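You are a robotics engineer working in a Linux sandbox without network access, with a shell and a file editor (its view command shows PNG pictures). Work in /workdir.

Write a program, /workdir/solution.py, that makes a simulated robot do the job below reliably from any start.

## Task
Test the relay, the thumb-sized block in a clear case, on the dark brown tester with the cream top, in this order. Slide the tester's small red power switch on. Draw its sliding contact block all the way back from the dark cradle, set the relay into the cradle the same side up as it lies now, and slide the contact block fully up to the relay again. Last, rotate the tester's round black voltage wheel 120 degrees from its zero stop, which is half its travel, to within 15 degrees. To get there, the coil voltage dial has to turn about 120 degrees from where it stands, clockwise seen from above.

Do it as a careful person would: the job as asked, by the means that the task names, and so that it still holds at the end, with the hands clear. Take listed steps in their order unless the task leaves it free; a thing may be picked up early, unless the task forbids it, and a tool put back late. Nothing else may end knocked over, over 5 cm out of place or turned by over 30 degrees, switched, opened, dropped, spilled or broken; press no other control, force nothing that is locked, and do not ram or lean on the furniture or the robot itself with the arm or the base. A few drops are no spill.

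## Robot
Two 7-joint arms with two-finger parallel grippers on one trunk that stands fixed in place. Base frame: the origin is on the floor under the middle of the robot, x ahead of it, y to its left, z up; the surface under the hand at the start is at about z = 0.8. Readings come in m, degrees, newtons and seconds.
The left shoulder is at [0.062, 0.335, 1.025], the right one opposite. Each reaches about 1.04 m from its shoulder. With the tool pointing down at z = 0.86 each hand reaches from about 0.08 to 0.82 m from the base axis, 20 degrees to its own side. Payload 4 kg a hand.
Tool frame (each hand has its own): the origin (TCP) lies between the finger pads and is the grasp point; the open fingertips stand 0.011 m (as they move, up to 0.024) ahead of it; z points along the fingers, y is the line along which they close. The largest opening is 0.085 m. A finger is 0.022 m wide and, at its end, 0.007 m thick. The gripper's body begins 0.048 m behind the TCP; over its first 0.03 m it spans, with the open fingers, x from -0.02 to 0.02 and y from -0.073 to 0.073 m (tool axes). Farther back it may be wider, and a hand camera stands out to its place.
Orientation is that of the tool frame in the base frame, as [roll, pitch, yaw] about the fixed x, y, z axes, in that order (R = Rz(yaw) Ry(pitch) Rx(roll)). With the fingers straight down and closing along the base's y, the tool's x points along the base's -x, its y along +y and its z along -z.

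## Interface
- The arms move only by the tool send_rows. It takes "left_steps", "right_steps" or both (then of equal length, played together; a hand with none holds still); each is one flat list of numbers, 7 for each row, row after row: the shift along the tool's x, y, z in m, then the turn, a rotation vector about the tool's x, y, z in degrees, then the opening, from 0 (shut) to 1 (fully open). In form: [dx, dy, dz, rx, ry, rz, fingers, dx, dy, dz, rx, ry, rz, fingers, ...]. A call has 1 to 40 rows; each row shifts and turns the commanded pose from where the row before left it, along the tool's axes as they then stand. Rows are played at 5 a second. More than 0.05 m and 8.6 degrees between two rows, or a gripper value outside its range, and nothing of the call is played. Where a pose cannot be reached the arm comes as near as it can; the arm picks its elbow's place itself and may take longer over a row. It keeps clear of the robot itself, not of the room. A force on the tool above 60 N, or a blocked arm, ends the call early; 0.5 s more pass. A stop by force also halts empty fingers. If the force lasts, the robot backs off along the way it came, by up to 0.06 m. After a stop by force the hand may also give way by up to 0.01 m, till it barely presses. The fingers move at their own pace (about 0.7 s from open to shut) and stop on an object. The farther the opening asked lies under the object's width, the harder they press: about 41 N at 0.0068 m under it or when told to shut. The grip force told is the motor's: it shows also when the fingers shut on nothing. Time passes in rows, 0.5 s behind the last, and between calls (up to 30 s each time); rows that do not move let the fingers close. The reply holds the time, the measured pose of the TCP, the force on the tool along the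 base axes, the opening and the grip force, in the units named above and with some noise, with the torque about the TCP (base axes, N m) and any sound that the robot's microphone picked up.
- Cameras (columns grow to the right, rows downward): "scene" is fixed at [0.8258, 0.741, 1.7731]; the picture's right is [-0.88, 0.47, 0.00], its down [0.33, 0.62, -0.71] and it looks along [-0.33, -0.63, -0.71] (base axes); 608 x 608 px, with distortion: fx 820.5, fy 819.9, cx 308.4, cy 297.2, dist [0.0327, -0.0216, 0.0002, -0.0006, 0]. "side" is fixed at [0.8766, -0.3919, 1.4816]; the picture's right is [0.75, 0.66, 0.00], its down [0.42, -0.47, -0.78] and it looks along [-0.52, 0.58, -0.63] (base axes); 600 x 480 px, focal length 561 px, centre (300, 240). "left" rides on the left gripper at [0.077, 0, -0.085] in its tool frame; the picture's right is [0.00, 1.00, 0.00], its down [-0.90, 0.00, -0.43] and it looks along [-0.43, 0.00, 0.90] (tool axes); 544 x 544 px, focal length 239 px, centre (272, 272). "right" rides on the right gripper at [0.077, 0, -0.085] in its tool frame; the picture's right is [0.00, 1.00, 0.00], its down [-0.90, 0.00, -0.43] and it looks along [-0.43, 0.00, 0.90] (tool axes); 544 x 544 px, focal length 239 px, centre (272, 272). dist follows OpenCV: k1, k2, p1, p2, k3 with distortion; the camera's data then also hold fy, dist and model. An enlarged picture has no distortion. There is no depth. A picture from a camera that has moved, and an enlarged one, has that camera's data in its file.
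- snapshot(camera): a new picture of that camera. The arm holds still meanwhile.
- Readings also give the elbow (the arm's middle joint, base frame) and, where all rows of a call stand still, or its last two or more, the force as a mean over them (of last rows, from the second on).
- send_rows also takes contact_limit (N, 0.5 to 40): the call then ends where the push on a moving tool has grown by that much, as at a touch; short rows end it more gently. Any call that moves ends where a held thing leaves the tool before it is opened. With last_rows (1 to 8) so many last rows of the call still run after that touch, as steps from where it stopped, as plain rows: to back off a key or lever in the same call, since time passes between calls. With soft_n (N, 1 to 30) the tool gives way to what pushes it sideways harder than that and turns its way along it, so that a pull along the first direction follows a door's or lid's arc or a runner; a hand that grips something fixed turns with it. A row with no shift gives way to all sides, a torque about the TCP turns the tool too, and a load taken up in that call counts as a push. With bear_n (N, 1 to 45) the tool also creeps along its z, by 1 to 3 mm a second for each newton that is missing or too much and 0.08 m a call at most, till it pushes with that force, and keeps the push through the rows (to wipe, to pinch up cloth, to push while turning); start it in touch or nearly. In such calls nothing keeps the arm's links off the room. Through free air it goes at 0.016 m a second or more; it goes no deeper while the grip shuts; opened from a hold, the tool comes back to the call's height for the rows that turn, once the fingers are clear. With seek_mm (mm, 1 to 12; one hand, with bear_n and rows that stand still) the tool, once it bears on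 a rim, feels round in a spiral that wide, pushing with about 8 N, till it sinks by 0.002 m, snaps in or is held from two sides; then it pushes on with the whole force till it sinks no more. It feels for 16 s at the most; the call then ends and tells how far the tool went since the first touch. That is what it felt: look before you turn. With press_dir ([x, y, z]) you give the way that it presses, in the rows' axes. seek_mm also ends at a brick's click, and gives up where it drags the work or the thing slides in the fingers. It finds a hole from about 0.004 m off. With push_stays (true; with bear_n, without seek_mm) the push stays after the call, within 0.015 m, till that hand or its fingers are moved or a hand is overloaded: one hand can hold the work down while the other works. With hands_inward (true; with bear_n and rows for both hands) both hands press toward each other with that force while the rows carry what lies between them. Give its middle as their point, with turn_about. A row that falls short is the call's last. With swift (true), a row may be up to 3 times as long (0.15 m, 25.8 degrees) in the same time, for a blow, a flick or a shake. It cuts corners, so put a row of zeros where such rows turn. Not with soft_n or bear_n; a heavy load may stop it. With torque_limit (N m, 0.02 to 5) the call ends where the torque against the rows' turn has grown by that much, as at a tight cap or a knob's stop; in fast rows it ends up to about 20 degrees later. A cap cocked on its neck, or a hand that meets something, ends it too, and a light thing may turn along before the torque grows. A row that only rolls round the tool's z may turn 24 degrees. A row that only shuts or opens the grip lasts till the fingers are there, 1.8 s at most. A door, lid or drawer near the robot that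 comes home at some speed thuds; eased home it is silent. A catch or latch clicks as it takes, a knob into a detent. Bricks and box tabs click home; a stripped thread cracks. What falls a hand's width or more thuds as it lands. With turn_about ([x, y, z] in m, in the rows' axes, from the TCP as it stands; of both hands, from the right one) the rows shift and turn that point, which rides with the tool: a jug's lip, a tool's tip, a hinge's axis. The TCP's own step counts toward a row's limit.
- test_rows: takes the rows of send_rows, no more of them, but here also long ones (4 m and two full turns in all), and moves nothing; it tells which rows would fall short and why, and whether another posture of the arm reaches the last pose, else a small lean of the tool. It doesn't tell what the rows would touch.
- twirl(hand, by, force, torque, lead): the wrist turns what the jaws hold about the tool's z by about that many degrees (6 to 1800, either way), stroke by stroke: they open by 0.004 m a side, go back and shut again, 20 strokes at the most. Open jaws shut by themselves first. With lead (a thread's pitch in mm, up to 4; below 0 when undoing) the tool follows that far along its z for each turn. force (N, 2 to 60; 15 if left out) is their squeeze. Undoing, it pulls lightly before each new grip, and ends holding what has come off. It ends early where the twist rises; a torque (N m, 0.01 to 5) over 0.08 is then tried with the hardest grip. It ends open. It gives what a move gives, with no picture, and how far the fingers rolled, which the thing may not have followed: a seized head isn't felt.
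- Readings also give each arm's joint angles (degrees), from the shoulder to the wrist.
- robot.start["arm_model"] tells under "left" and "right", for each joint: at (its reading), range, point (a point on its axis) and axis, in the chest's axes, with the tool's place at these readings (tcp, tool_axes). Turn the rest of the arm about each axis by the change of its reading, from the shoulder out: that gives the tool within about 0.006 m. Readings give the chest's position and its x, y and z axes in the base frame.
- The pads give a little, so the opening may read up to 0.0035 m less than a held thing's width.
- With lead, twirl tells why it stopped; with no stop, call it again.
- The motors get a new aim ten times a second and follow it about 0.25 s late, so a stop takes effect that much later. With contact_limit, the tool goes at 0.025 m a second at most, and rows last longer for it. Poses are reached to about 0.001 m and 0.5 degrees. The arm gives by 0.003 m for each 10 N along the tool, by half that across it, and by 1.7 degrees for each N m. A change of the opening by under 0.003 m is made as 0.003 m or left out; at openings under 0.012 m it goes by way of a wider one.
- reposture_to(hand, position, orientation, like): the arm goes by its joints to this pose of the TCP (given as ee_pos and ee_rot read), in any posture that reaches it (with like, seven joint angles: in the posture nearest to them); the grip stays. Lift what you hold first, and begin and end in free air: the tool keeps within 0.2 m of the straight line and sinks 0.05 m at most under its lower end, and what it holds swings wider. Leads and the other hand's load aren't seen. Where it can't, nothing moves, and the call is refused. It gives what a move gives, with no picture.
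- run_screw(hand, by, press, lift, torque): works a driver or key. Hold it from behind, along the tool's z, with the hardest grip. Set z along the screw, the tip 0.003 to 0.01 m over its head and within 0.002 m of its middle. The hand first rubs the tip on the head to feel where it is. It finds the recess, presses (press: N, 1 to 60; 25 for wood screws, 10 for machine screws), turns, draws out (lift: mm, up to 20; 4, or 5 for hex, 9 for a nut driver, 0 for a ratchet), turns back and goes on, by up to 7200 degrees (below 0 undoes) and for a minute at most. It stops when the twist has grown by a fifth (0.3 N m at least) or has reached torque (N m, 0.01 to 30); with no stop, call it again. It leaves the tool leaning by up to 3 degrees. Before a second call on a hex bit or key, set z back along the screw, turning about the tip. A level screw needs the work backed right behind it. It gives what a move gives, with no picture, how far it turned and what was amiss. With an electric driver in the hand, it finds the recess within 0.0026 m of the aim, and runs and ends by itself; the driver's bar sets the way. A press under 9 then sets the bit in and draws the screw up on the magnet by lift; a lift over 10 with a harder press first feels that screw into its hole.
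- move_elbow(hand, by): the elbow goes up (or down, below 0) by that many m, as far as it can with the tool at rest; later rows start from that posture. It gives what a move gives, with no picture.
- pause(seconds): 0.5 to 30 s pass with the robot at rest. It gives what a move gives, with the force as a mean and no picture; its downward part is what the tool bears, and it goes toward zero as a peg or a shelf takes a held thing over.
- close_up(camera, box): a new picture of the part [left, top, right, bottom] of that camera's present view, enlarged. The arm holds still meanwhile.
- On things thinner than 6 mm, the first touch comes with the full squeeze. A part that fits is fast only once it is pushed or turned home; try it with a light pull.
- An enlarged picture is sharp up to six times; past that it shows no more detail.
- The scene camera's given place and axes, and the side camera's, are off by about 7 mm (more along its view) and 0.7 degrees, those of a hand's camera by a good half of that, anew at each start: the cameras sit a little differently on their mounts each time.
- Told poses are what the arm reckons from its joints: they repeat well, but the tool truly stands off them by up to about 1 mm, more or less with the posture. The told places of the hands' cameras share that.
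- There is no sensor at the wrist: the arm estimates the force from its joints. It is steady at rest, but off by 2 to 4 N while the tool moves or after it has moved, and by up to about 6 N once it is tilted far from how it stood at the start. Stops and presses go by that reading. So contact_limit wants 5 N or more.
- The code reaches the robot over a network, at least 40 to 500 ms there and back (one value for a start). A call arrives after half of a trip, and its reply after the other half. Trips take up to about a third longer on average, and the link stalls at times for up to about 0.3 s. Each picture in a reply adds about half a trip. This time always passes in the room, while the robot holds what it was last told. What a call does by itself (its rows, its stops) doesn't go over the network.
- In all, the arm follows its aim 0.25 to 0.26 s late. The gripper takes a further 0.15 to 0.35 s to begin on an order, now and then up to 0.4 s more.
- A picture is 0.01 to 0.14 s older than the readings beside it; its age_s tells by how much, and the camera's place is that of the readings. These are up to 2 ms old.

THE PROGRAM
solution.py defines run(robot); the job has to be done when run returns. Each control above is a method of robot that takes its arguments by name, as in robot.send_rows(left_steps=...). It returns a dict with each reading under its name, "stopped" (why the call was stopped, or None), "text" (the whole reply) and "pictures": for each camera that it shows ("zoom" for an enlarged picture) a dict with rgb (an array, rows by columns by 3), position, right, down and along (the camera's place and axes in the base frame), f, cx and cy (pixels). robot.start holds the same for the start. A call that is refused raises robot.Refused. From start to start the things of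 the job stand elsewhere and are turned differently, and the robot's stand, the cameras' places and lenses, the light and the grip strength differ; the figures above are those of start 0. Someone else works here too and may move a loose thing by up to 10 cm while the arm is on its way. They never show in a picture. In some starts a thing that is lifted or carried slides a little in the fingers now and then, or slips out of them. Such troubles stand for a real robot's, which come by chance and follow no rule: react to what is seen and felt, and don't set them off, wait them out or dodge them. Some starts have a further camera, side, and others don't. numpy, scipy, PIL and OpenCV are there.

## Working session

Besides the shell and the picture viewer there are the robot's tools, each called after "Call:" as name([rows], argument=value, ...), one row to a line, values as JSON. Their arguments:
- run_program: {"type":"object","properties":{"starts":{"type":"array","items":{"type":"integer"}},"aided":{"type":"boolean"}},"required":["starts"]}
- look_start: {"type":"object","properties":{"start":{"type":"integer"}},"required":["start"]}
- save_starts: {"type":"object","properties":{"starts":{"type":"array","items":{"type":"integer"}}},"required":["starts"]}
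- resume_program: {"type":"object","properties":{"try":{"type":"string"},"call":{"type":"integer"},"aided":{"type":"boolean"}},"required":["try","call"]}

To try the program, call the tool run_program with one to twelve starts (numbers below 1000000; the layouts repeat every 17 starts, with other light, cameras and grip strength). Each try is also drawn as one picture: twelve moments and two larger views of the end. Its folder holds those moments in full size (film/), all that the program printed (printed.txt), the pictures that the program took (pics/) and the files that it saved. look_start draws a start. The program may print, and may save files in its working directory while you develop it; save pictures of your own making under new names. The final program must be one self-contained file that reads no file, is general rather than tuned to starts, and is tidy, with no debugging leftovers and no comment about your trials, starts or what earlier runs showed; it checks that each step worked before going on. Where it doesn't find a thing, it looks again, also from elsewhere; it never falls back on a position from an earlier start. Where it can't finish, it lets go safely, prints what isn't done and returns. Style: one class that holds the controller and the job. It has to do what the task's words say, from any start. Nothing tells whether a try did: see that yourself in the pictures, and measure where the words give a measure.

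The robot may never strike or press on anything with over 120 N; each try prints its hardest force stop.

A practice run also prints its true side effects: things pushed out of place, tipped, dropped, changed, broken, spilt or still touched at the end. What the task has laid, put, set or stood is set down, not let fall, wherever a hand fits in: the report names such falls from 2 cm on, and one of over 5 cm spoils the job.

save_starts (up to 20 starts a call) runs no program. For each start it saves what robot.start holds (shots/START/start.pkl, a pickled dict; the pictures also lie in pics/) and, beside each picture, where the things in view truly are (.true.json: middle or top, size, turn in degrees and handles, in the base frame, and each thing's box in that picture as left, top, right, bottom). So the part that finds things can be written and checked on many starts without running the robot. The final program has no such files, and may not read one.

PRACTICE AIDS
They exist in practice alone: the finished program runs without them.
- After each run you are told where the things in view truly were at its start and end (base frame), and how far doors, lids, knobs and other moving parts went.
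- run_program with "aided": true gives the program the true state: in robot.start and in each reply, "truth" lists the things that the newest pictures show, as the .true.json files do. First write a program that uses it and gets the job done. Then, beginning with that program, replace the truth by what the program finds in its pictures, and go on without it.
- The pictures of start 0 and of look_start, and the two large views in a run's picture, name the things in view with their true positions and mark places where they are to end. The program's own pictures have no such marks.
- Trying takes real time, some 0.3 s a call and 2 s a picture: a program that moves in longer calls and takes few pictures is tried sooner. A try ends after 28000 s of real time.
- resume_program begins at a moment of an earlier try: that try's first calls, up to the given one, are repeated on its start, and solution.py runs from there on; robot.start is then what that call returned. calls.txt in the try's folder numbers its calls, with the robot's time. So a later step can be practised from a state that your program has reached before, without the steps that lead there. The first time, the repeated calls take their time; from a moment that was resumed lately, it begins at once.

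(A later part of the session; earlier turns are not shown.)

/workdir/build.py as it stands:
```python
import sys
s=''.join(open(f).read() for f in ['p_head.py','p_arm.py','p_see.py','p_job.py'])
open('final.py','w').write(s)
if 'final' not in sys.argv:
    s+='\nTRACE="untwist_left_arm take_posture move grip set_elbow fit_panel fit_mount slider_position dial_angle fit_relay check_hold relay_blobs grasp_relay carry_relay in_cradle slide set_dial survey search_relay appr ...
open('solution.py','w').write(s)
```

```bash
cd /workdir && awk '/approach_relay/{f=1} f' runs/017_start132/trace.txt | grep -v "y-180.0 p-0.0\], (22" | sed -E 's/el\[[^]]*\] q\[[^]]*\]//' | cut -c1-190 | head -48
```

```text
approach_relay ()  -> None  
 move ([ 0.3304 -0.1317  0.8534], 63.75) {'rest': '4'} -> True  | t89 [330.1 -131.8 853.0 y63.9 p-0.1] F[0.8, -0.5, 0.8] w0.0453 g0   
 move ([ 0.3304 -0.1317  0.8294]) {'step': '0.004', 'contact_limit': '8'} -> True  | t92 [330.1 -131.6 828.8 y63.9 p-0.1] F[0.0, -0.6, 0.8] w0.0453 g0   
 grip (0.0184)  -> 0.0265  | t94 [330.1 -131.6 829.1 y63.9 p-0.1] F[0.1, -0.4, 0.7] w0.0265 g44   
grasp_relay ()  -> True  
 move ([ 0.33   -0.1316  0.8491], 63.83)  -> True  | t95 [329.9 -131.2 848.7 y63.9 p-0.1] F[1.6, -0.2, -1.0] w0.0265 g44   
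 move ([ 0.33   -0.1316  0.8491], 63.85)  -> True  | t96 [330.0 -131.3 848.8 y63.9 p-0.1] F[1.6, -0.2, -1.0] w0.0265 g44   
 move ([ 0.3544 -0.0789  0.8491], 63.86)  -> True  | t98 [354.6 -79.4 849.0 y63.9 p0.2] F[1.2, -0.5, -0.8] w0.0265 g43   
 move ([ 0.3788 -0.0264  0.8491], 63.86)  -> True  | t99 [378.5 -26.5 849.8 y63.8 p0.2] F[1.0, -0.9, -0.8] w0.0265 g44   
 move ([0.4032 0.0262 0.8491], 63.86)  -> True  | t101 [403.0 26.0 849.9 y63.8 p0.2] F[0.5, -1.6, -0.1] w0.0265 g44   
 move ([0.4275 0.0788 0.8491], 63.86)  -> True  | t102 [427.8 78.8 849.8 y63.9 p0.1] F[0.4, -1.0, -1.6] w0.0265 g44   
 move ([0.4519 0.1314 0.8491], 63.86)  -> True  | t104 [452.5 131.3 849.1 y63.8 p0.1] F[0.0, -0.8, -1.0] w0.0265 g44   
 set_elbow (1.4)  -> None  | t107 [452.5 131.6 849.3 y63.9 p0.2] F[0.8, -0.8, -1.2] w0.0265 g44   
 move ([0.487  0.1282 0.8491], 179.7)  -> False  | t110 [477.3 128.4 849.1 y147.3 p-0.0] F[1.1, -0.7, 0.3] w0.0184 g0  stopped in row 11 (left hand): the held thing left the tool; the comman
carry_relay ()  -> None  
 grip (0.0364)  -> 0.0363  | t111 [477.4 128.5 849.1 y147.3 p-0.0] F[1.2, -0.4, 0.1] w0.0363 g0   
release ()  -> None  
 move ([0.4773 0.1284 0.8598]) {'step': '0.015', 'rest': '0'} -> True  | t113 [476.6 128.8 859.4 y147.3 p-0.0] F[0.4, -0.4, -1.1] w0.0851 g0   
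 move ([0.4772 0.1284 0.8598], 147.3)  -> True  | t114 [477.0 128.5 859.4 y147.3 p-0.0] F[0.6, -0.6, -1.1] w0.0851 g0   
 fit_relay (pic26, [480.2 126.5 799.8 y-0.0 p-0.0], (22, 22, 0, 180, 0, 0))  -> (0.8198289, [471.4 126.9 799.8 y-56.9 p-0.0])  cpu0.6
 move ([0.4694 0.1298 0.8598], 123.1)  -> True  | t117 [469.2 129.8 860.0 y123.2 p0.1] F[1.9, -1.1, -0.6] w0.0851 g0   
 fit_relay (pic27, [471.4 126.9 799.8 y-0.0 p-0.0], (22, 22, 0, 180, 0, 0))  -> (0.75355613, [471.1 127.0 799.8 y-57.1 p-0.0])  cpu0.6
approach_relay ()  -> None  
 move ([0.4692 0.13   0.8534], 122.8) {'rest': '4'} -> True  | t120 [469.3 129.5 853.4 y122.9 p0.1] F[1.1, -0.3, -0.3] w0.0449 g0   
 move ([0.4692 0.13   0.8294]) {'step': '0.004', 'contact_limit': '8'} -> True  | t123 [468.9 129.7 829.7 y122.9 p0.1] F[1.8, -0.6, 0.8] w0.0449 g0   
 grip (0.0184)  -> 0.0265  | t125 [469.0 129.7 829.9 y122.9 p-0.0] F[1.6, -0.6, 0.9] w0.0265 g44   
grasp_relay ()  -> True  
 move ([0.469  0.1297 0.8499], 122.9)  -> True  | t126 [469.0 129.8 850.2 y122.9 p-0.0] F[1.5, -0.8, -1.4] w0.0265 g44   
 move ([0.4486 0.1298 0.8499], 122.9)  -> True  | t127 [448.7 130.0 849.6 y122.9 p-0.0] F[1.6, -0.5, -0.9] w0.0265 g44   
 move ([0.4486 0.1312 0.8499], 122.9)  -> True  | t129 [448.7 131.2 849.5 y122.9 p-0.0] F[1.6, -1.0, -0.2] w0.0265 g44   
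 set_elbow (1.4)  -> None  | t129 [448.7 131.2 849.5 y122.9 p-0.0] F[1.6, -1.0, -0.2] w0.0265 g44   
 move ([0.487  0.1282 0.8499], 179.7)  -> True  | t131 [487.4 127.5 849.5 y179.4 p-0.1] F[-0.2, 0.2, -0.9] w0.0265 g44   
  fit_relay (pic28, [490.8 127.4 812.4 y-0.6 p-0.1], (16, 2.5, 14, 0, 30, 0))  -> (0.8216909, [490.3 127.0 819.0 y-0.6 p-1.1])  cpu0.3
 check_hold ()  -> True  | held [-2.8 0.0 -30.5 y180.0 p-1.0] 
 move ([0.4871 0.128  0.8787]) {'step': '0.015', 'rest': '0'} -> True  | t133 [487.3 127.5 879.0 y179.4 p-0.1] F[0.4, 0.2, -0.9] w0.0265 g45   
  fit_relay (pic29, [490.2 127.4 841.5 y-0.6 p-1.1], (16, 2.5, 14, 0, 30, 0))  -> (0.75624526, [490.1 127.0 848.4 y-0.6 p-1.7])  cpu0.4
 check_hold ()  -> True  | held [-2.8 0.0 -30.6 y180.0 p-1.7] 
 move ([0.5861 0.1278 0.879 ], 179.7) {'rest': '3'} -> True  | t136 [586.0 128.2 878.7 y179.9 p-0.2] F[-0.9, -1.1, -0.3] w0.0265 g44   
  fit_relay (pic30, [588.9 128.2 841.1 y-0.1 p-1.9], (16, 2.5, 14, 0, 30, 0))  -> (0.70224535, [588.3 127.7 847.5 y-0.1 p0.3])  cpu0.3
 check_hold ()  -> True  | held [-2.2 0.0 -31.2 y180.0 p0.5] 
 move ([0.5867 0.1278 0.8792], 179.7) {'rest': '3'} -> True  | t138 [586.4 127.9 879.1 y179.9 p-0.1] F[-0.1, -1.1, -0.4] w0.0265 g44   
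carry_relay ()  -> None  
 move ([0.5865 0.1279 0.8672]) {'step': '0.0015', 'contact_limit': '6'} -> False  | t140 [586.6 127.5 870.8 y179.9 p-0.1] F[0.1, -1.1, 2.2] w0.0265 g44  stopped in row 9 (left hand): the for
 grip (0.0364)  -> 0.0361  | t142 [586.6 127.5 870.8 y179.9 p-0.1] F[0.2, -1.1, 1.4] w0.0361 g0   
release ()  -> None  
 move ([0.5866 0.1275 0.9128]) {'step': '0.015', 'rest': '0'} -> True  | t144 [586.7 127.6 913.2 y179.9 p-0.1] F[1.0, -0.1, -1.6] w0.0851 g0   
 set_elbow (1.4)  -> None  | t145 [586.7 127.6 913.0 y179.9 p-0.1] F[1.0, -0.2, -1.6] w0.0851 g0   
 move ([0.5854 0.1275 0.9128], 179.9)  -> True  | t146 [585.5 127.9 912.8 y179.9 p-0.1] F[0.8, 0.4, -0.6] w0.0851 g0   
```

```bash
cd /workdir && python3 build.py final && cmp final.py solution.py && grep -nE "open\(|pickle|truth|TRACE|start [0-9]" solution.py; awk 'length>105' solution.py | wc -l; wc -l solution.py; cp solution.py old/final_v1.py
```

```text
0
885 solution.py
```

Call:
run_program(starts=[2006,2007,2008,2009,2010,2011,2012,2013,2014])

```text
start 2006: the program ran to its end; ended at 182 s after 102 calls; force stops 0; side effects: none; picture: runs/018_start2006/film.png
truly, at the start (base frame, m): relay tester power switch middle [0.614, 0.088, 0.845], slid to 0.0 (shut 0.0, open 0.012); contact block middle [0.667, 0.128, 0.855], slid to 0.0195 (shut 0.0, open 0.02); clear relay middle [0.323, -0.064, 0.81], turned -83.0 degrees; relay cradle top [0.638, 0.128, 0.841], turned -90.0 degrees; coil voltage dial middle [0.634, 0.032, 0.846], turned to 0.0 degrees (shut 0.0, open 240.0); spare memory chip middle [0.574, -0.118, 0.806], turned -90.0 degrees; window EPROM middle [0.573, -0.068, 0.806], turned -94.0 degrees; spare memory chip middle [0.6, -0.118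, 0.806], turned -98.0 degrees; chip tester test key middle [0.618, -0.238, 0.84], slid to -0.0 (shut 0.0, open 0.002); window EPROM middle [0.6, -0.068, 0.806], turned -89.0 degrees; chip tray middle [0.6, -0.09, 0.805], turned -90.0 degrees; spare memory chip middle [0.626, -0.118, 0.806], turned -82.0 degrees; window EPROM middle [0.627, -0.068, 0.806], turned -94.0 degrees; chip tester power switch middle [0.617, -0.306, 0.845], slid to 0.0 (shut 0.0, open 0.012); test socket lid middle [0.663, -0.244, 0.853], turned to -0.0 degrees (shut 0.0, open 105.0); sprung relay contacts middle [0.656, 0.127, 0.852], slid to -0.0 (shut 0.0, open 0.004)
truly, at the end (base frame, m): relay tester power switch middle [0.614, 0.076, 0.845], slid to 0.012 (shut 0.0, open 0.012); contact block middle [0.667, 0.128, 0.855], slid to 0.0194 (shut 0.0, open 0.02); clear relay middle [0.635, 0.127, 0.851], turned -90.0 degrees; relay cradle top [0.638, 0.128, 0.841], turned -90.0 degrees; coil voltage dial middle [0.634, 0.032, 0.846], turned to 120.0 degrees (shut 0.0, open 240.0); sprung relay contacts middle [0.658, 0.127, 0.852], slid to 0.0018 (shut 0.0, open 0.004); relay tester middle [0.644, 0.08, 0.822], turned -90.0 degrees; window EPROM middle [0.627, -0.068, 0.806], turned -94.0 degrees; window EPROM middle [0.6, -0.068, 0.806], turned -89.0 degrees; window EPROM middle [0.573, -0.068, 0.806], turned -94.0 degrees; chip tray middle [0.6, -0.09, 0.805], turned -90.0 degrees; spare memory chip middle [0.626, -0.118, 0.806], turned -82.0 degrees; spare memory chip middle [0.6, -0.118, 0.806], turned -98.0 degrees; spare memory chip middle [0.574, -0.118, 0.806], turned -90.0 degrees; UV eraser start key middle [0.857, -0.058, 0.874], slid to -0.0 (shut 0.0, open 0.002); red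 scrap tray middle [0.9, 0.145, 0.813], turned -90.0 degrees
truly, parts that move: relay tester power switch slides from 0 (shut) to 12 (open) mm: 0 at the start, 0 to 12 on the way, 12 at the end; contact block slides from 0 (shut) to 20 (open) mm: 19.5 at the start, -0 to 19.5 on the way, 19.4 at the end; coil voltage dial turns from 0 (shut) to 240 (open) degrees: 0 at the start, 0 to 120 on the way, 120 at the end; chip tester test key slides from 0 (shut) to 2 (open) mm: -0 at the start, -0 to -0 on the way, -0 at the end; chip tester power switch slides from 0 (shut) to 12 (open) mm: 0 at the start, 0 to 0 on the way, 0 at the end; test socket lid turns from 0 (shut) to 105 (open) degrees: -0 at the start, -0 to -0 on the way, -0 at the end; sprung relay contacts slides from 0 (shut) to 4 (open) mm: -0 at the start, -0 to 1.9 on the way, 1.8 at the end; UV eraser start key slides from 0 (shut) to 2 (open) mm: -0 at the start, -0 to -0 on the way, -0 at the end
The relay is in the tester, the power is on and the dial is set.

start 2007: the program ran to its end; ended at 144 s after 90 calls; force stops 0; side effects: none; picture: runs/018_start2007/film.png
truly, at the start (base frame, m): relay tester power switch middle [0.564, 0.088, 0.845], slid to 0.0 (shut 0.0, open 0.012); contact block middle [0.617, 0.128, 0.855], slid to 0.0195 (shut 0.0, open 0.02); clear relay middle [0.294, 0.049, 0.81], turned 170.0 degrees; relay cradle top [0.588, 0.128, 0.841], turned -90.0 degrees; coil voltage dial middle [0.584, 0.032, 0.846], turned to 0.0 degrees (shut 0.0, open 240.0); chip tester test key middle [0.568, -0.238, 0.84], slid to -0.0 (shut 0.0, open 0.002); test socket lid middle [0.613, -0.244, 0.853], turned to -0.0 degrees (shut 0.0, open 105.0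); chip tester power switch middle [0.567, -0.306, 0.845], slid to 0.0 (shut 0.0, open 0.012); chip tester middle [0.595, -0.28, 0.828], turned -90.0 degrees; spare memory chip middle [0.524, -0.118, 0.806], turned -90.0 degrees; spare memory chip middle [0.55, -0.118, 0.806], turned -98.0 degrees; spare memory chip middle [0.576, -0.118, 0.806], turned -82.0 degrees; chip tray middle [0.55, -0.09, 0.805], turned -90.0 degrees; window EPROM middle [0.523, -0.068, 0.806], turned -94.0 degrees; window EPROM middle [0.55, -0.068, 0.806], turned -89.0 degrees; window EPROM middle [0.577, -0.068, 0.806], turned -94.0 degrees
truly, at the end (base frame, m): relay tester power switch middle [0.564, 0.076, 0.845], slid to 0.012 (shut 0.0, open 0.012); contact block middle [0.617, 0.128, 0.855], slid to 0.0194 (shut 0.0, open 0.02); clear relay middle [0.585, 0.127, 0.851], turned -90.0 degrees; relay cradle top [0.588, 0.128, 0.841], turned -90.0 degrees; coil voltage dial middle [0.584, 0.032, 0.846], turned to 118.6 degrees (shut 0.0, open 240.0); sprung relay contacts middle [0.608, 0.127, 0.852], slid to 0.0018 (shut 0.0, open 0.004); relay tester middle [0.594, 0.08, 0.822], turned -90.0 degrees; window EPROM middle [0.577, -0.068, 0.806], turned -94.0 degrees; window EPROM middle [0.55, -0.068, 0.806], turned -89.0 degrees; window EPROM middle [0.523, -0.068, 0.806], turned -94.0 degrees; chip tray middle [0.55, -0.09, 0.805], turned -90.0 degrees; spare memory chip middle [0.576, -0.118, 0.806], turned -82.0 degrees; spare memory chip middle [0.55, -0.118, 0.806], turned -98.0 degrees; spare memory chip middle [0.524, -0.118, 0.806], turned -90.0 degrees; red scrap tray middle [0.85, 0.145, 0.813], turned -90.0 degrees; relay tester cord middle [0.874, 0.056, 0.816]
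truly, parts that move: relay tester power switch slides from 0 (shut) to 12 (open) mm: 0 at the start, 0 to 12 on the way, 12 at the end; contact block slides from 0 (shut) to 20 (open) mm: 19.5 at the start, -0 to 19.5 on the way, 19.4 at the end; coil voltage dial turns from 0 (shut) to 240 (open) degrees: 0 at the start, 0 to 118.6 on the way, 118.6 at the end; chip tester test key slides from 0 (shut) to 2 (open) mm: -0 at the start, -0 to -0 on the way, -0 at the end; test socket lid turns from 0 (shut) to 105 (open) degrees: -0 at the start, -0 to -0 on the way, -0 at the end; chip tester power switch slides from 0 (shut) to 12 (open) mm: 0 at the start, 0 to 0 on the way, 0 at the end; sprung relay contacts slides from 0 (shut) to 4 (open) mm: -0 at the start, -0 to 1.9 on the way, 1.8 at the end; UV eraser start key slides from 0 (shut) to 2 (open) mm: -0 at the start, -0 to -0 on the way, -0 at the end
The relay is in the tester, the power is on and the dial is set.

start 2008: the program ran to its end; ended at 185 s after 99 calls; force stops 0; side effects: none; picture: runs/018_start2008/film.png
truly, at the start (base frame, m): relay tester power switch middle [0.564, 0.088, 0.845], slid to 0.0 (shut 0.0, open 0.012); contact block middle [0.617, 0.128, 0.855], slid to 0.0195 (shut 0.0, open 0.02); clear relay middle [0.419, -0.161, 0.81], turned 166.0 degrees; relay cradle top [0.588, 0.128, 0.841], turned -90.0 degrees; coil voltage dial middle [0.584, 0.032, 0.846], turned to 0.0 degrees (shut 0.0, open 240.0); chip tester test key middle [0.568, -0.238, 0.84], slid to -0.0 (shut 0.0, open 0.002); test socket lid middle [0.613, -0.244, 0.853], turned to -0.0 degrees (shut 0.0, open 105.0); chip tester power switch middle [0.567, -0.306, 0.845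], slid to 0.0 (shut 0.0, open 0.012); spare memory chip middle [0.524, -0.118, 0.806], turned -90.0 degrees; spare memory chip middle [0.55, -0.118, 0.806], turned -98.0 degrees; chip tester middle [0.595, -0.28, 0.828], turned -90.0 degrees; spare memory chip middle [0.576, -0.118, 0.806], turned -82.0 degrees; chip tray middle [0.55, -0.09, 0.805], turned -90.0 degrees; window EPROM middle [0.523, -0.068, 0.806], turned -94.0 degrees; window EPROM middle [0.55, -0.068, 0.806], turned -89.0 degrees; window EPROM middle [0.577, -0.068, 0.806], turned -94.0 degrees
truly, at the end (base frame, m): relay tester power switch middle [0.564, 0.076, 0.845], slid to 0.012 (shut 0.0, open 0.012); contact block middle [0.617, 0.128, 0.855], slid to 0.0194 (shut 0.0, open 0.02); clear relay middle [0.585, 0.128, 0.851], turned -90.0 degrees; relay cradle top [0.588, 0.128, 0.841], turned -90.0 degrees; coil voltage dial middle [0.584, 0.032, 0.846], turned to 119.8 degrees (shut 0.0, open 240.0); sprung relay contacts middle [0.608, 0.127, 0.852], slid to 0.0018 (shut 0.0, open 0.004); relay tester middle [0.594, 0.08, 0.822], turned -90.0 degrees; window EPROM middle [0.577, -0.068, 0.806], turned -94.0 degrees; window EPROM middle [0.55, -0.068, 0.806], turned -89.0 degrees; window EPROM middle [0.523, -0.068, 0.806], turned -94.0 degrees; chip tray middle [0.55, -0.09, 0.805], turned -90.0 degrees; spare memory chip middle [0.576, -0.118, 0.806], turned -82.0 degrees; spare memory chip middle [0.55, -0.118, 0.806], turned -98.0 degrees; UV eraser start key middle [0.807, -0.058, 0.874], slid to -0.0 (shut 0.0, open 0.002); spare memory chip middle [0.524, -0.118, 0.806], turned -90.0 degrees; red scrap tray middle [0.85, 0.145, 0.813], turned -90.0 degrees
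truly, parts that move: relay tester power switch slides from 0 (shut) to 12 (open) mm: 0 at the start, 0 to 12 on the way, 12 at the end; contact block slides from 0 (shut) to 20 (open) mm: 19.5 at the start, -0 to 19.5 on the way, 19.4 at the end; coil voltage dial turns from 0 (shut) to 240 (open) degrees: 0 at the start, 0 to 119.8 on the way, 119.8 at the end; chip tester test key slides from 0 (shut) to 2 (open) mm: -0 at the start, -0 to -0 on the way, -0 at the end; test socket lid turns from 0 (shut) to 105 (open) degrees: -0 at the start, -0 to -0 on the way, -0 at the end; chip tester power switch slides from 0 (shut) to 12 (open) mm: 0 at the start, 0 to 0 on the way, 0 at the end; sprung relay contacts slides from 0 (shut) to 4 (open) mm: -0 at the start, -0 to 1.9 on the way, 1.8 at the end; UV eraser start key slides from 0 (shut) to 2 (open) mm: -0 at the start, -0 to -0 on the way, -0 at the end
The relay is in the tester, the power is on and the dial is set.

start 2009: the program ran to its end; ended at 170 s after 96 calls; force stops 0; side effects: none; picture: runs/018_start2009/film.png
truly, at the start (base frame, m): relay tester power switch middle [0.619, 0.108, 0.845], slid to 0.0 (shut 0.0, open 0.012); contact block middle [0.628, 0.173, 0.855], slid to 0.0195 (shut 0.0, open 0.02); clear relay middle [0.514, -0.176, 0.81], turned 10.0 degrees; relay cradle top [0.608, 0.153, 0.841], turned -45.0 degrees; coil voltage dial middle [0.673, 0.082, 0.846], turned to 0.0 degrees (shut 0.0, open 240.0); sprung relay contacts middle [0.621, 0.165, 0.852], slid to -0.0 (shut 0.0, open 0.004); relay tester middle [0.646, 0.123, 0.822], turned -45.0 degrees; window EPROM middle [0.701, -0.032, 0.806], turned -49.0 degrees; sponge middle [0.424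, 0.495, 0.836]; window EPROM middle [0.72, -0.012, 0.806], turned -44.0 degrees; spare memory chip middle [0.737, -0.066, 0.806], turned -45.0 degrees; chip tray middle [0.735, -0.028, 0.805], turned -45.0 degrees
truly, at the end (base frame, m): relay tester power switch middle [0.628, 0.099, 0.845], slid to 0.012 (shut 0.0, open 0.012); contact block middle [0.628, 0.173, 0.855], slid to 0.0194 (shut 0.0, open 0.02); clear relay middle [0.606, 0.151, 0.851], turned -45.0 degrees; relay cradle top [0.608, 0.153, 0.841], turned -45.0 degrees; coil voltage dial middle [0.673, 0.082, 0.846], turned to 120.0 degrees (shut 0.0, open 240.0); sprung relay contacts middle [0.622, 0.166, 0.852], slid to 0.0018 (shut 0.0, open 0.004); relay tester middle [0.646, 0.123, 0.822], turned -45.0 degrees; window EPROM middle [0.739, 0.007, 0.806], turned -48.0 degrees; window EPROM middle [0.72, -0.012, 0.806], turned -44.0 degrees; window EPROM middle [0.701, -0.032, 0.806], turned -49.0 degrees; chip tray middle [0.735, -0.028, 0.805], turned -45.0 degrees; spare memory chip middle [0.774, -0.029, 0.806], turned -37.0 degrees; spare memory chip middle [0.755, -0.048, 0.806], turned -53.0 degrees; UV eraser start key middle [0.894, 0.176, 0.874], slid to -0.0 (shut 0.0, open 0.002); spare memory chip middle [0.737, -0.066, 0.806], turned -45.0 degrees; red scrap tray middle [0.781, 0.35, 0.813], turned -45.0 degrees
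truly, parts that move: relay tester power switch slides from 0 (shut) to 12 (open) mm: 0 at the start, 0 to 12 on the way, 12 at the end; contact block slides from 0 (shut) to 20 (open) mm: 19.5 at the start, -0 to 19.5 on the way, 19.4 at the end; coil voltage dial turns from 0 (shut) to 240 (open) degrees: 0 at the start, 0 to 120 on the way, 120 at the end; sprung relay contacts slides from 0 (shut) to 4 (open) mm: -0 at the start, -0 to 1.9 on the way, 1.8 at the end; UV eraser start key slides from 0 (shut) to 2 (open) mm: -0 at the start, -0 to -0 on the way, -0 at the end; UV eraser power switch slides from 0 (shut) to 12 (open) mm: 0 at the start, 0 to 0 on the way, 0 at the end; eraser drawer slides from 0 (shut) to 100 (open) mm: 0 at the start, 0 to 0 on the way, 0 at the end; chip tester test key slides from 0 (shut) to 2 (open) mm: -0 at the start, -0 to -0 on the way, -0 at the end
The relay is in the tester, the power is on and the dial is set.

start 2010: the program ran to its end; ended at 193 s after 105 calls; force stops 0; side effects: none; picture: runs/018_start2010/film.png
truly, at the start (base frame, m): relay tester power switch middle [0.564, 0.088, 0.845], slid to 0.0 (shut 0.0, open 0.012); contact block middle [0.617, 0.128, 0.855], slid to 0.0195 (shut 0.0, open 0.02); clear relay middle [0.28, 0.101, 0.81], turned 153.0 degrees; relay cradle top [0.588, 0.128, 0.841], turned -90.0 degrees; coil voltage dial middle [0.584, 0.032, 0.846], turned to 0.0 degrees (shut 0.0, open 240.0); test socket lid middle [0.613, -0.244, 0.853], turned to -0.0 degrees (shut 0.0, open 105.0); chip tester test key middle [0.568, -0.238, 0.84], slid to -0.0 (shut 0.0, open 0.002); spare memory chip middle [0.55, -0.118, 0.806], turned -98.0 degrees;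 spare memory chip middle [0.576, -0.118, 0.806], turned -82.0 degrees; spare memory chip middle [0.524, -0.118, 0.806], turned -90.0 degrees; chip tester power switch middle [0.567, -0.306, 0.845], slid to 0.0 (shut 0.0, open 0.012); chip tray middle [0.55, -0.09, 0.805], turned -90.0 degrees; window EPROM middle [0.55, -0.068, 0.806], turned -89.0 degrees; window EPROM middle [0.577, -0.068, 0.806], turned -94.0 degrees; window EPROM middle [0.523, -0.068, 0.806], turned -94.0 degrees; chip tester middle [0.595, -0.28, 0.828], turned -90.0 degrees
truly, at the end (base frame, m): relay tester power switch middle [0.564, 0.076, 0.845], slid to 0.012 (shut 0.0, open 0.012); contact block middle [0.617, 0.128, 0.855], slid to 0.0194 (shut 0.0, open 0.02); clear relay middle [0.585, 0.128, 0.851], turned -90.0 degrees; relay cradle top [0.588, 0.128, 0.841], turned -90.0 degrees; coil voltage dial middle [0.584, 0.032, 0.846], turned to 119.6 degrees (shut 0.0, open 240.0); sprung relay contacts middle [0.608, 0.127, 0.852], slid to 0.0018 (shut 0.0, open 0.004); relay tester middle [0.594, 0.08, 0.822], turned -90.0 degrees; window EPROM middle [0.577, -0.068, 0.806], turned -94.0 degrees; window EPROM middle [0.55, -0.068, 0.806], turned -89.0 degrees; window EPROM middle [0.523, -0.068, 0.806], turned -94.0 degrees; chip tray middle [0.55, -0.09, 0.805], turned -90.0 degrees; spare memory chip middle [0.576, -0.118, 0.806], turned -82.0 degrees; spare memory chip middle [0.55, -0.118, 0.806], turned -98.0 degrees; UV eraser start key middle [0.807, -0.058, 0.874], slid to -0.0 (shut 0.0, open 0.002); spare memory chip middle [0.524, -0.118, 0.806], turned -90.0 degrees; red scrap tray middle [0.85, 0.145, 0.813], turned -90.0 degrees
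truly, parts that move: relay tester power switch slides from 0 (shut) to 12 (open) mm: 0 at the start, 0 to 12 on the way, 12 at the end; contact block slides from 0 (shut) to 20 (open) mm: 19.5 at the start, -0 to 19.5 on the way, 19.4 at the end; coil voltage dial turns from 0 (shut) to 240 (open) degrees: 0 at the start, 0 to 119.6 on the way, 119.6 at the end; test socket lid turns from 0 (shut) to 105 (open) degrees: -0 at the start, -0 to -0 on the way, -0 at the end; chip tester test key slides from 0 (shut) to 2 (open) mm: -0 at the start, -0 to -0 on the way, -0 at the end; chip tester power switch slides from 0 (shut) to 12 (open) mm: 0 at the start, 0 to 0 on the way, 0 at the end; sprung relay contacts slides from 0 (shut) to 4 (open) mm: -0 at the start, -0 to 1.9 on the way, 1.8 at the end; UV eraser power switch slides from 0 (shut) to 12 (open) mm: 0 at the start, 0 to 0 on the way, 0 at the end
The relay is in the tester, the power is on and the dial is set.

start 2011: the program ran to its end; ended at 157 s after 96 calls; force stops 0; side effects: none; picture: runs/018_start2011/film.png
truly, at the start (base frame, m): relay tester power switch middle [0.564, 0.088, 0.845], slid to 0.0 (shut 0.0, open 0.012); contact block middle [0.617, 0.128, 0.855], slid to 0.0195 (shut 0.0, open 0.02); clear relay middle [0.335, -0.002, 0.81], turned 137.0 degrees; relay cradle top [0.588, 0.128, 0.841], turned -90.0 degrees; coil voltage dial middle [0.584, 0.032, 0.846], turned to 0.0 degrees (shut 0.0, open 240.0); chip tester test key middle [0.568, -0.238, 0.84], slid to -0.0 (shut 0.0, open 0.002); test socket lid middle [0.613, -0.244, 0.853], turned to -0.0 degrees (shut 0.0, open 105.0); spare memory chip middle [0.524, -0.118, 0.806], turned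 -90.0 degrees; spare memory chip middle [0.55, -0.118, 0.806], turned -98.0 degrees; chip tester power switch middle [0.567, -0.306, 0.845], slid to 0.0 (shut 0.0, open 0.012); spare memory chip middle [0.576, -0.118, 0.806], turned -82.0 degrees; chip tray middle [0.55, -0.09, 0.805], turned -90.0 degrees; window EPROM middle [0.523, -0.068, 0.806], turned -94.0 degrees; window EPROM middle [0.55, -0.068, 0.806], turned -89.0 degrees; chip tester middle [0.595, -0.28, 0.828], turned -90.0 degrees; window EPROM middle [0.577, -0.068, 0.806], turned -94.0 degrees
truly, at the end (base frame, m): relay tester power switch middle [0.564, 0.076, 0.845], slid to 0.012 (shut 0.0, open 0.012); contact block middle [0.617, 0.128, 0.855], slid to 0.0194 (shut 0.0, open 0.02); clear relay middle [0.585, 0.128, 0.851], turned -90.0 degrees; relay cradle top [0.588, 0.128, 0.841], turned -90.0 degrees; coil voltage dial middle [0.584, 0.032, 0.846], turned to 119.6 degrees (shut 0.0, open 240.0); sprung relay contacts middle [0.608, 0.127, 0.852], slid to 0.0018 (shut 0.0, open 0.004); relay tester middle [0.594, 0.08, 0.822], turned -90.0 degrees; window EPROM middle [0.577, -0.068, 0.806], turned -94.0 degrees; window EPROM middle [0.55, -0.068, 0.806], turned -89.0 degrees; window EPROM middle [0.523, -0.068, 0.806], turned -94.0 degrees; chip tray middle [0.55, -0.09, 0.805], turned -90.0 degrees; spare memory chip middle [0.576, -0.118, 0.806], turned -82.0 degrees; spare memory chip middle [0.55, -0.118, 0.806], turned -98.0 degrees; spare memory chip middle [0.524, -0.118, 0.806], turned -90.0 degrees; red scrap tray middle [0.85, 0.145, 0.813], turned -90.0 degrees; relay tester cord middle [0.874, 0.056, 0.816]
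truly, parts that move: relay tester power switch slides from 0 (shut) to 12 (open) mm: 0 at the start, 0 to 12 on the way, 12 at the end; contact block slides from 0 (shut) to 20 (open) mm: 19.5 at the start, -0 to 19.5 on the way, 19.4 at the end; coil voltage dial turns from 0 (shut) to 240 (open) degrees: 0 at the start, 0 to 119.6 on the way, 119.6 at the end; chip tester test key slides from 0 (shut) to 2 (open) mm: -0 at the start, -0 to -0 on the way, -0 at the end; test socket lid turns from 0 (shut) to 105 (open) degrees: -0 at the start, -0 to -0 on the way, -0 at the end; chip tester power switch slides from 0 (shut) to 12 (open) mm: 0 at the start, 0 to 0 on the way, 0 at the end; sprung relay contacts slides from 0 (shut) to 4 (open) mm: -0 at the start, -0 to 1.9 on the way, 1.8 at the end; UV eraser start key slides from 0 (shut) to 2 (open) mm: -0 at the start, -0 to -0 on the way, -0 at the end
The relay is in the tester, the power is on and the dial is set.

start 2012: the program ran to its end; ended at 163 s after 100 calls; force stops 0; side effects: none; picture: runs/018_start2012/film.png
truly, at the start (base frame, m): relay tester power switch middle [0.564, 0.088, 0.845], slid to 0.0 (shut 0.0, open 0.012); contact block middle [0.617, 0.128, 0.855], slid to 0.0195 (shut 0.0, open 0.02); clear relay middle [0.326, -0.05, 0.81], turned -83.0 degrees; relay cradle top [0.588, 0.128, 0.841], turned -90.0 degrees; coil voltage dial middle [0.584, 0.032, 0.846], turned to 0.0 degrees (shut 0.0, open 240.0); chip tester test key middle [0.568, -0.238, 0.84], slid to -0.0 (shut 0.0, open 0.002); test socket lid middle [0.613, -0.244, 0.853], turned to -0.0 degrees (shut 0.0, open 105.0); chip tester power switch middle [0.567, -0.306, 0.845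], slid to 0.0 (shut 0.0, open 0.012); chip tester middle [0.595, -0.28, 0.828], turned -90.0 degrees; spare memory chip middle [0.524, -0.118, 0.806], turned -90.0 degrees; spare memory chip middle [0.55, -0.118, 0.806], turned -98.0 degrees; spare memory chip middle [0.576, -0.118, 0.806], turned -82.0 degrees; chip tray middle [0.55, -0.09, 0.805], turned -90.0 degrees; window EPROM middle [0.523, -0.068, 0.806], turned -94.0 degrees; sprung relay contacts middle [0.606, 0.127, 0.852], slid to -0.0 (shut 0.0, open 0.004); window EPROM middle [0.55, -0.068, 0.806], turned -89.0 degrees
truly, at the end (base frame, m): relay tester power switch middle [0.564, 0.076, 0.845], slid to 0.012 (shut 0.0, open 0.012); contact block middle [0.617, 0.128, 0.855], slid to 0.0194 (shut 0.0, open 0.02); clear relay middle [0.585, 0.128, 0.851], turned -90.0 degrees; relay cradle top [0.588, 0.128, 0.841], turned -90.0 degrees; coil voltage dial middle [0.584, 0.032, 0.846], turned to 120.3 degrees (shut 0.0, open 240.0); sprung relay contacts middle [0.608, 0.127, 0.852], slid to 0.0018 (shut 0.0, open 0.004); relay tester middle [0.594, 0.08, 0.822], turned -90.0 degrees; window EPROM middle [0.577, -0.068, 0.806], turned -94.0 degrees; window EPROM middle [0.55, -0.068, 0.806], turned -89.0 degrees; window EPROM middle [0.523, -0.068, 0.806], turned -94.0 degrees; chip tray middle [0.55, -0.09, 0.805], turned -90.0 degrees; spare memory chip middle [0.576, -0.118, 0.806], turned -82.0 degrees; spare memory chip middle [0.55, -0.118, 0.806], turned -98.0 degrees; UV eraser start key middle [0.807, -0.058, 0.874], slid to -0.0 (shut 0.0, open 0.002); spare memory chip middle [0.524, -0.118, 0.806], turned -90.0 degrees; red scrap tray middle [0.85, 0.145, 0.813], turned -90.0 degrees
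truly, parts that move: relay tester power switch slides from 0 (shut) to 12 (open) mm: 0 at the start, 0 to 12 on the way, 12 at the end; contact block slides from 0 (shut) to 20 (open) mm: 19.5 at the start, -0 to 19.5 on the way, 19.4 at the end; coil voltage dial turns from 0 (shut) to 240 (open) degrees: 0 at the start, 0 to 120.3 on the way, 120.3 at the end; chip tester test key slides from 0 (shut) to 2 (open) mm: -0 at the start, -0 to -0 on the way, -0 at the end; test socket lid turns from 0 (shut) to 105 (open) degrees: -0 at the start, -0 to -0 on the way, -0 at the end; chip tester power switch slides from 0 (shut) to 12 (open) mm: 0 at the start, 0 to 0 on the way, 0 at the end; sprung relay contacts slides from 0 (shut) to 4 (open) mm: -0 at the start, -0 to 1.9 on the way, 1.8 at the end; UV eraser start key slides from 0 (shut) to 2 (open) mm: -0 at the start, -0 to -0 on the way, -0 at the end
The relay is in the tester, the power is on and the dial is set.

start 2013: the program ran to its end; ended at 186 s after 91 calls; force stops 0; side effects: none; picture: runs/018_start2013/film.png
truly, at the start (base frame, m): relay tester power switch middle [0.564, 0.088, 0.845], slid to 0.0 (shut 0.0, open 0.012); contact block middle [0.617, 0.128, 0.855], slid to 0.0195 (shut 0.0, open 0.02); clear relay middle [0.414, 0.064, 0.81], turned -104.0 degrees; relay cradle top [0.588, 0.128, 0.841], turned -90.0 degrees; coil voltage dial middle [0.584, 0.032, 0.846], turned to 0.0 degrees (shut 0.0, open 240.0); chip tester test key middle [0.568, -0.238, 0.84], slid to -0.0 (shut 0.0, open 0.002); test socket lid middle [0.613, -0.244, 0.853], turned to -0.0 degrees (shut 0.0, open 105.0); spare memory chip middle [0.524, -0.118, 0.806], turned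 -90.0 degrees; chip tester power switch middle [0.567, -0.306, 0.845], slid to 0.0 (shut 0.0, open 0.012); spare memory chip middle [0.55, -0.118, 0.806], turned -98.0 degrees; spare memory chip middle [0.576, -0.118, 0.806], turned -82.0 degrees; chip tray middle [0.55, -0.09, 0.805], turned -90.0 degrees; window EPROM middle [0.523, -0.068, 0.806], turned -94.0 degrees; window EPROM middle [0.55, -0.068, 0.806], turned -89.0 degrees; chip tester middle [0.595, -0.28, 0.828], turned -90.0 degrees; window EPROM middle [0.577, -0.068, 0.806], turned -94.0 degrees
truly, at the end (base frame, m): relay tester power switch middle [0.564, 0.076, 0.845], slid to 0.012 (shut 0.0, open 0.012); contact block middle [0.617, 0.128, 0.855], slid to 0.0194 (shut 0.0, open 0.02); clear relay middle [0.585, 0.128, 0.851], turned -90.0 degrees; relay cradle top [0.588, 0.128, 0.841], turned -90.0 degrees; coil voltage dial middle [0.584, 0.032, 0.846], turned to 119.4 degrees (shut 0.0, open 240.0); sprung relay contacts middle [0.608, 0.127, 0.852], slid to 0.0018 (shut 0.0, open 0.004); relay tester middle [0.594, 0.08, 0.822], turned -90.0 degrees; window EPROM middle [0.577, -0.068, 0.806], turned -94.0 degrees; window EPROM middle [0.55, -0.068, 0.806], turned -89.0 degrees; window EPROM middle [0.523, -0.068, 0.806], turned -94.0 degrees; chip tray middle [0.55, -0.09, 0.805], turned -90.0 degrees; spare memory chip middle [0.576, -0.118, 0.806], turned -82.0 degrees; spare memory chip middle [0.55, -0.118, 0.806], turned -98.0 degrees; UV eraser start key middle [0.807, -0.058, 0.874], slid to -0.0 (shut 0.0, open 0.002); spare memory chip middle [0.524, -0.118, 0.806], turned -90.0 degrees; red scrap tray middle [0.85, 0.145, 0.813], turned -90.0 degrees
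truly, parts that move: relay tester power switch slides from 0 (shut) to 12 (open) mm: 0 at the start, 0 to 12 on the way, 12 at the end; contact block slides from 0 (shut) to 20 (open) mm: 19.5 at the start, -0 to 19.5 on the way, 19.4 at the end; coil voltage dial turns from 0 (shut) to 240 (open) degrees: 0 at the start, 0 to 119.4 on the way, 119.4 at the end; chip tester test key slides from 0 (shut) to 2 (open) mm: -0 at the start, -0 to -0 on the way, -0 at the end; test socket lid turns from 0 (shut) to 105 (open) degrees: -0 at the start, -0 to -0 on the way, -0 at the end; chip tester power switch slides from 0 (shut) to 12 (open) mm: 0 at the start, 0 to 0 on the way, 0 at the end; sprung relay contacts slides from 0 (shut) to 4 (open) mm: -0 at the start, -0 to 1.9 on the way, 1.8 at the end; UV eraser start key slides from 0 (shut) to 2 (open) mm: -0 at the start, -0 to -0 on the way, -0 at the end
The relay is in the tester, the power is on and the dial is set.

start 2014: the program ran to its end; ended at 162 s after 101 calls; force stops 0; side effects: none; picture: runs/018_start2014/film.png
truly, at the start (base frame, m): relay tester power switch middle [0.564, 0.088, 0.845], slid to 0.0 (shut 0.0, open 0.012); contact block middle [0.617, 0.128, 0.855], slid to 0.0195 (shut 0.0, open 0.02); clear relay middle [0.255, -0.021, 0.81], turned -39.0 degrees; relay cradle top [0.588, 0.128, 0.841], turned -90.0 degrees; coil voltage dial middle [0.584, 0.032, 0.846], turned to 0.0 degrees (shut 0.0, open 240.0); chip tester test key middle [0.568, -0.238, 0.84], slid to -0.0 (shut 0.0, open 0.002); test socket lid middle [0.613, -0.244, 0.853], turned to -0.0 degrees (shut 0.0, open 105.0); chip tester power switch middle [0.567, -0.306, 0.845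], slid to 0.0 (shut 0.0, open 0.012); spare memory chip middle [0.524, -0.118, 0.806], turned -90.0 degrees; spare memory chip middle [0.55, -0.118, 0.806], turned -98.0 degrees; spare memory chip middle [0.576, -0.118, 0.806], turned -82.0 degrees; chip tester middle [0.595, -0.28, 0.828], turned -90.0 degrees; chip tray middle [0.55, -0.09, 0.805], turned -90.0 degrees; window EPROM middle [0.523, -0.068, 0.806], turned -94.0 degrees; window EPROM middle [0.55, -0.068, 0.806], turned -89.0 degrees; window EPROM middle [0.577, -0.068, 0.806], turned -94.0 degrees
truly, at the end (base frame, m): relay tester power switch middle [0.564, 0.076, 0.845], slid to 0.012 (shut 0.0, open 0.012); contact block middle [0.617, 0.128, 0.855], slid to 0.0194 (shut 0.0, open 0.02); clear relay middle [0.585, 0.128, 0.851], turned -90.0 degrees; relay cradle top [0.588, 0.128, 0.841], turned -90.0 degrees; coil voltage dial middle [0.584, 0.032, 0.846], turned to 120.2 degrees (shut 0.0, open 240.0); sprung relay contacts middle [0.608, 0.127, 0.852], slid to 0.0018 (shut 0.0, open 0.004); relay tester middle [0.594, 0.08, 0.822], turned -90.0 degrees; window EPROM middle [0.577, -0.068, 0.806], turned -94.0 degrees; window EPROM middle [0.55, -0.068, 0.806], turned -89.0 degrees; window EPROM middle [0.523, -0.068, 0.806], turned -94.0 degrees; chip tray middle [0.55, -0.09, 0.805], turned -90.0 degrees; spare memory chip middle [0.576, -0.118, 0.806], turned -82.0 degrees; spare memory chip middle [0.55, -0.118, 0.806], turned -98.0 degrees; spare memory chip middle [0.524, -0.118, 0.806], turned -90.0 degrees; UV eraser start key middle [0.807, -0.058, 0.874], slid to -0.0 (shut 0.0, open 0.002); red scrap tray middle [0.85, 0.145, 0.813], turned -90.0 degrees
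truly, parts that move: relay tester power switch slides from 0 (shut) to 12 (open) mm: 0 at the start, 0 to 12 on the way, 12 at the end; contact block slides from 0 (shut) to 20 (open) mm: 19.5 at the start, -0 to 19.5 on the way, 19.4 at the end; coil voltage dial turns from 0 (shut) to 240 (open) degrees: 0 at the start, 0 to 120.3 on the way, 120.2 at the end; chip tester test key slides from 0 (shut) to 2 (open) mm: -0 at the start, -0 to -0 on the way, -0 at the end; test socket lid turns from 0 (shut) to 105 (open) degrees: -0 at the start, -0 to -0 on the way, -0 at the end; chip tester power switch slides from 0 (shut) to 12 (open) mm: 0 at the start, 0 to 0 on the way, 0 at the end; sprung relay contacts slides from 0 (shut) to 4 (open) mm: -0 at the start, -0 to 1.9 on the way, 1.8 at the end; UV eraser start key slides from 0 (shut) to 2 (open) mm: -0 at the start, -0 to -0 on the way, -0 at the end
The relay is in the tester, the power is on and the dial is set.
```

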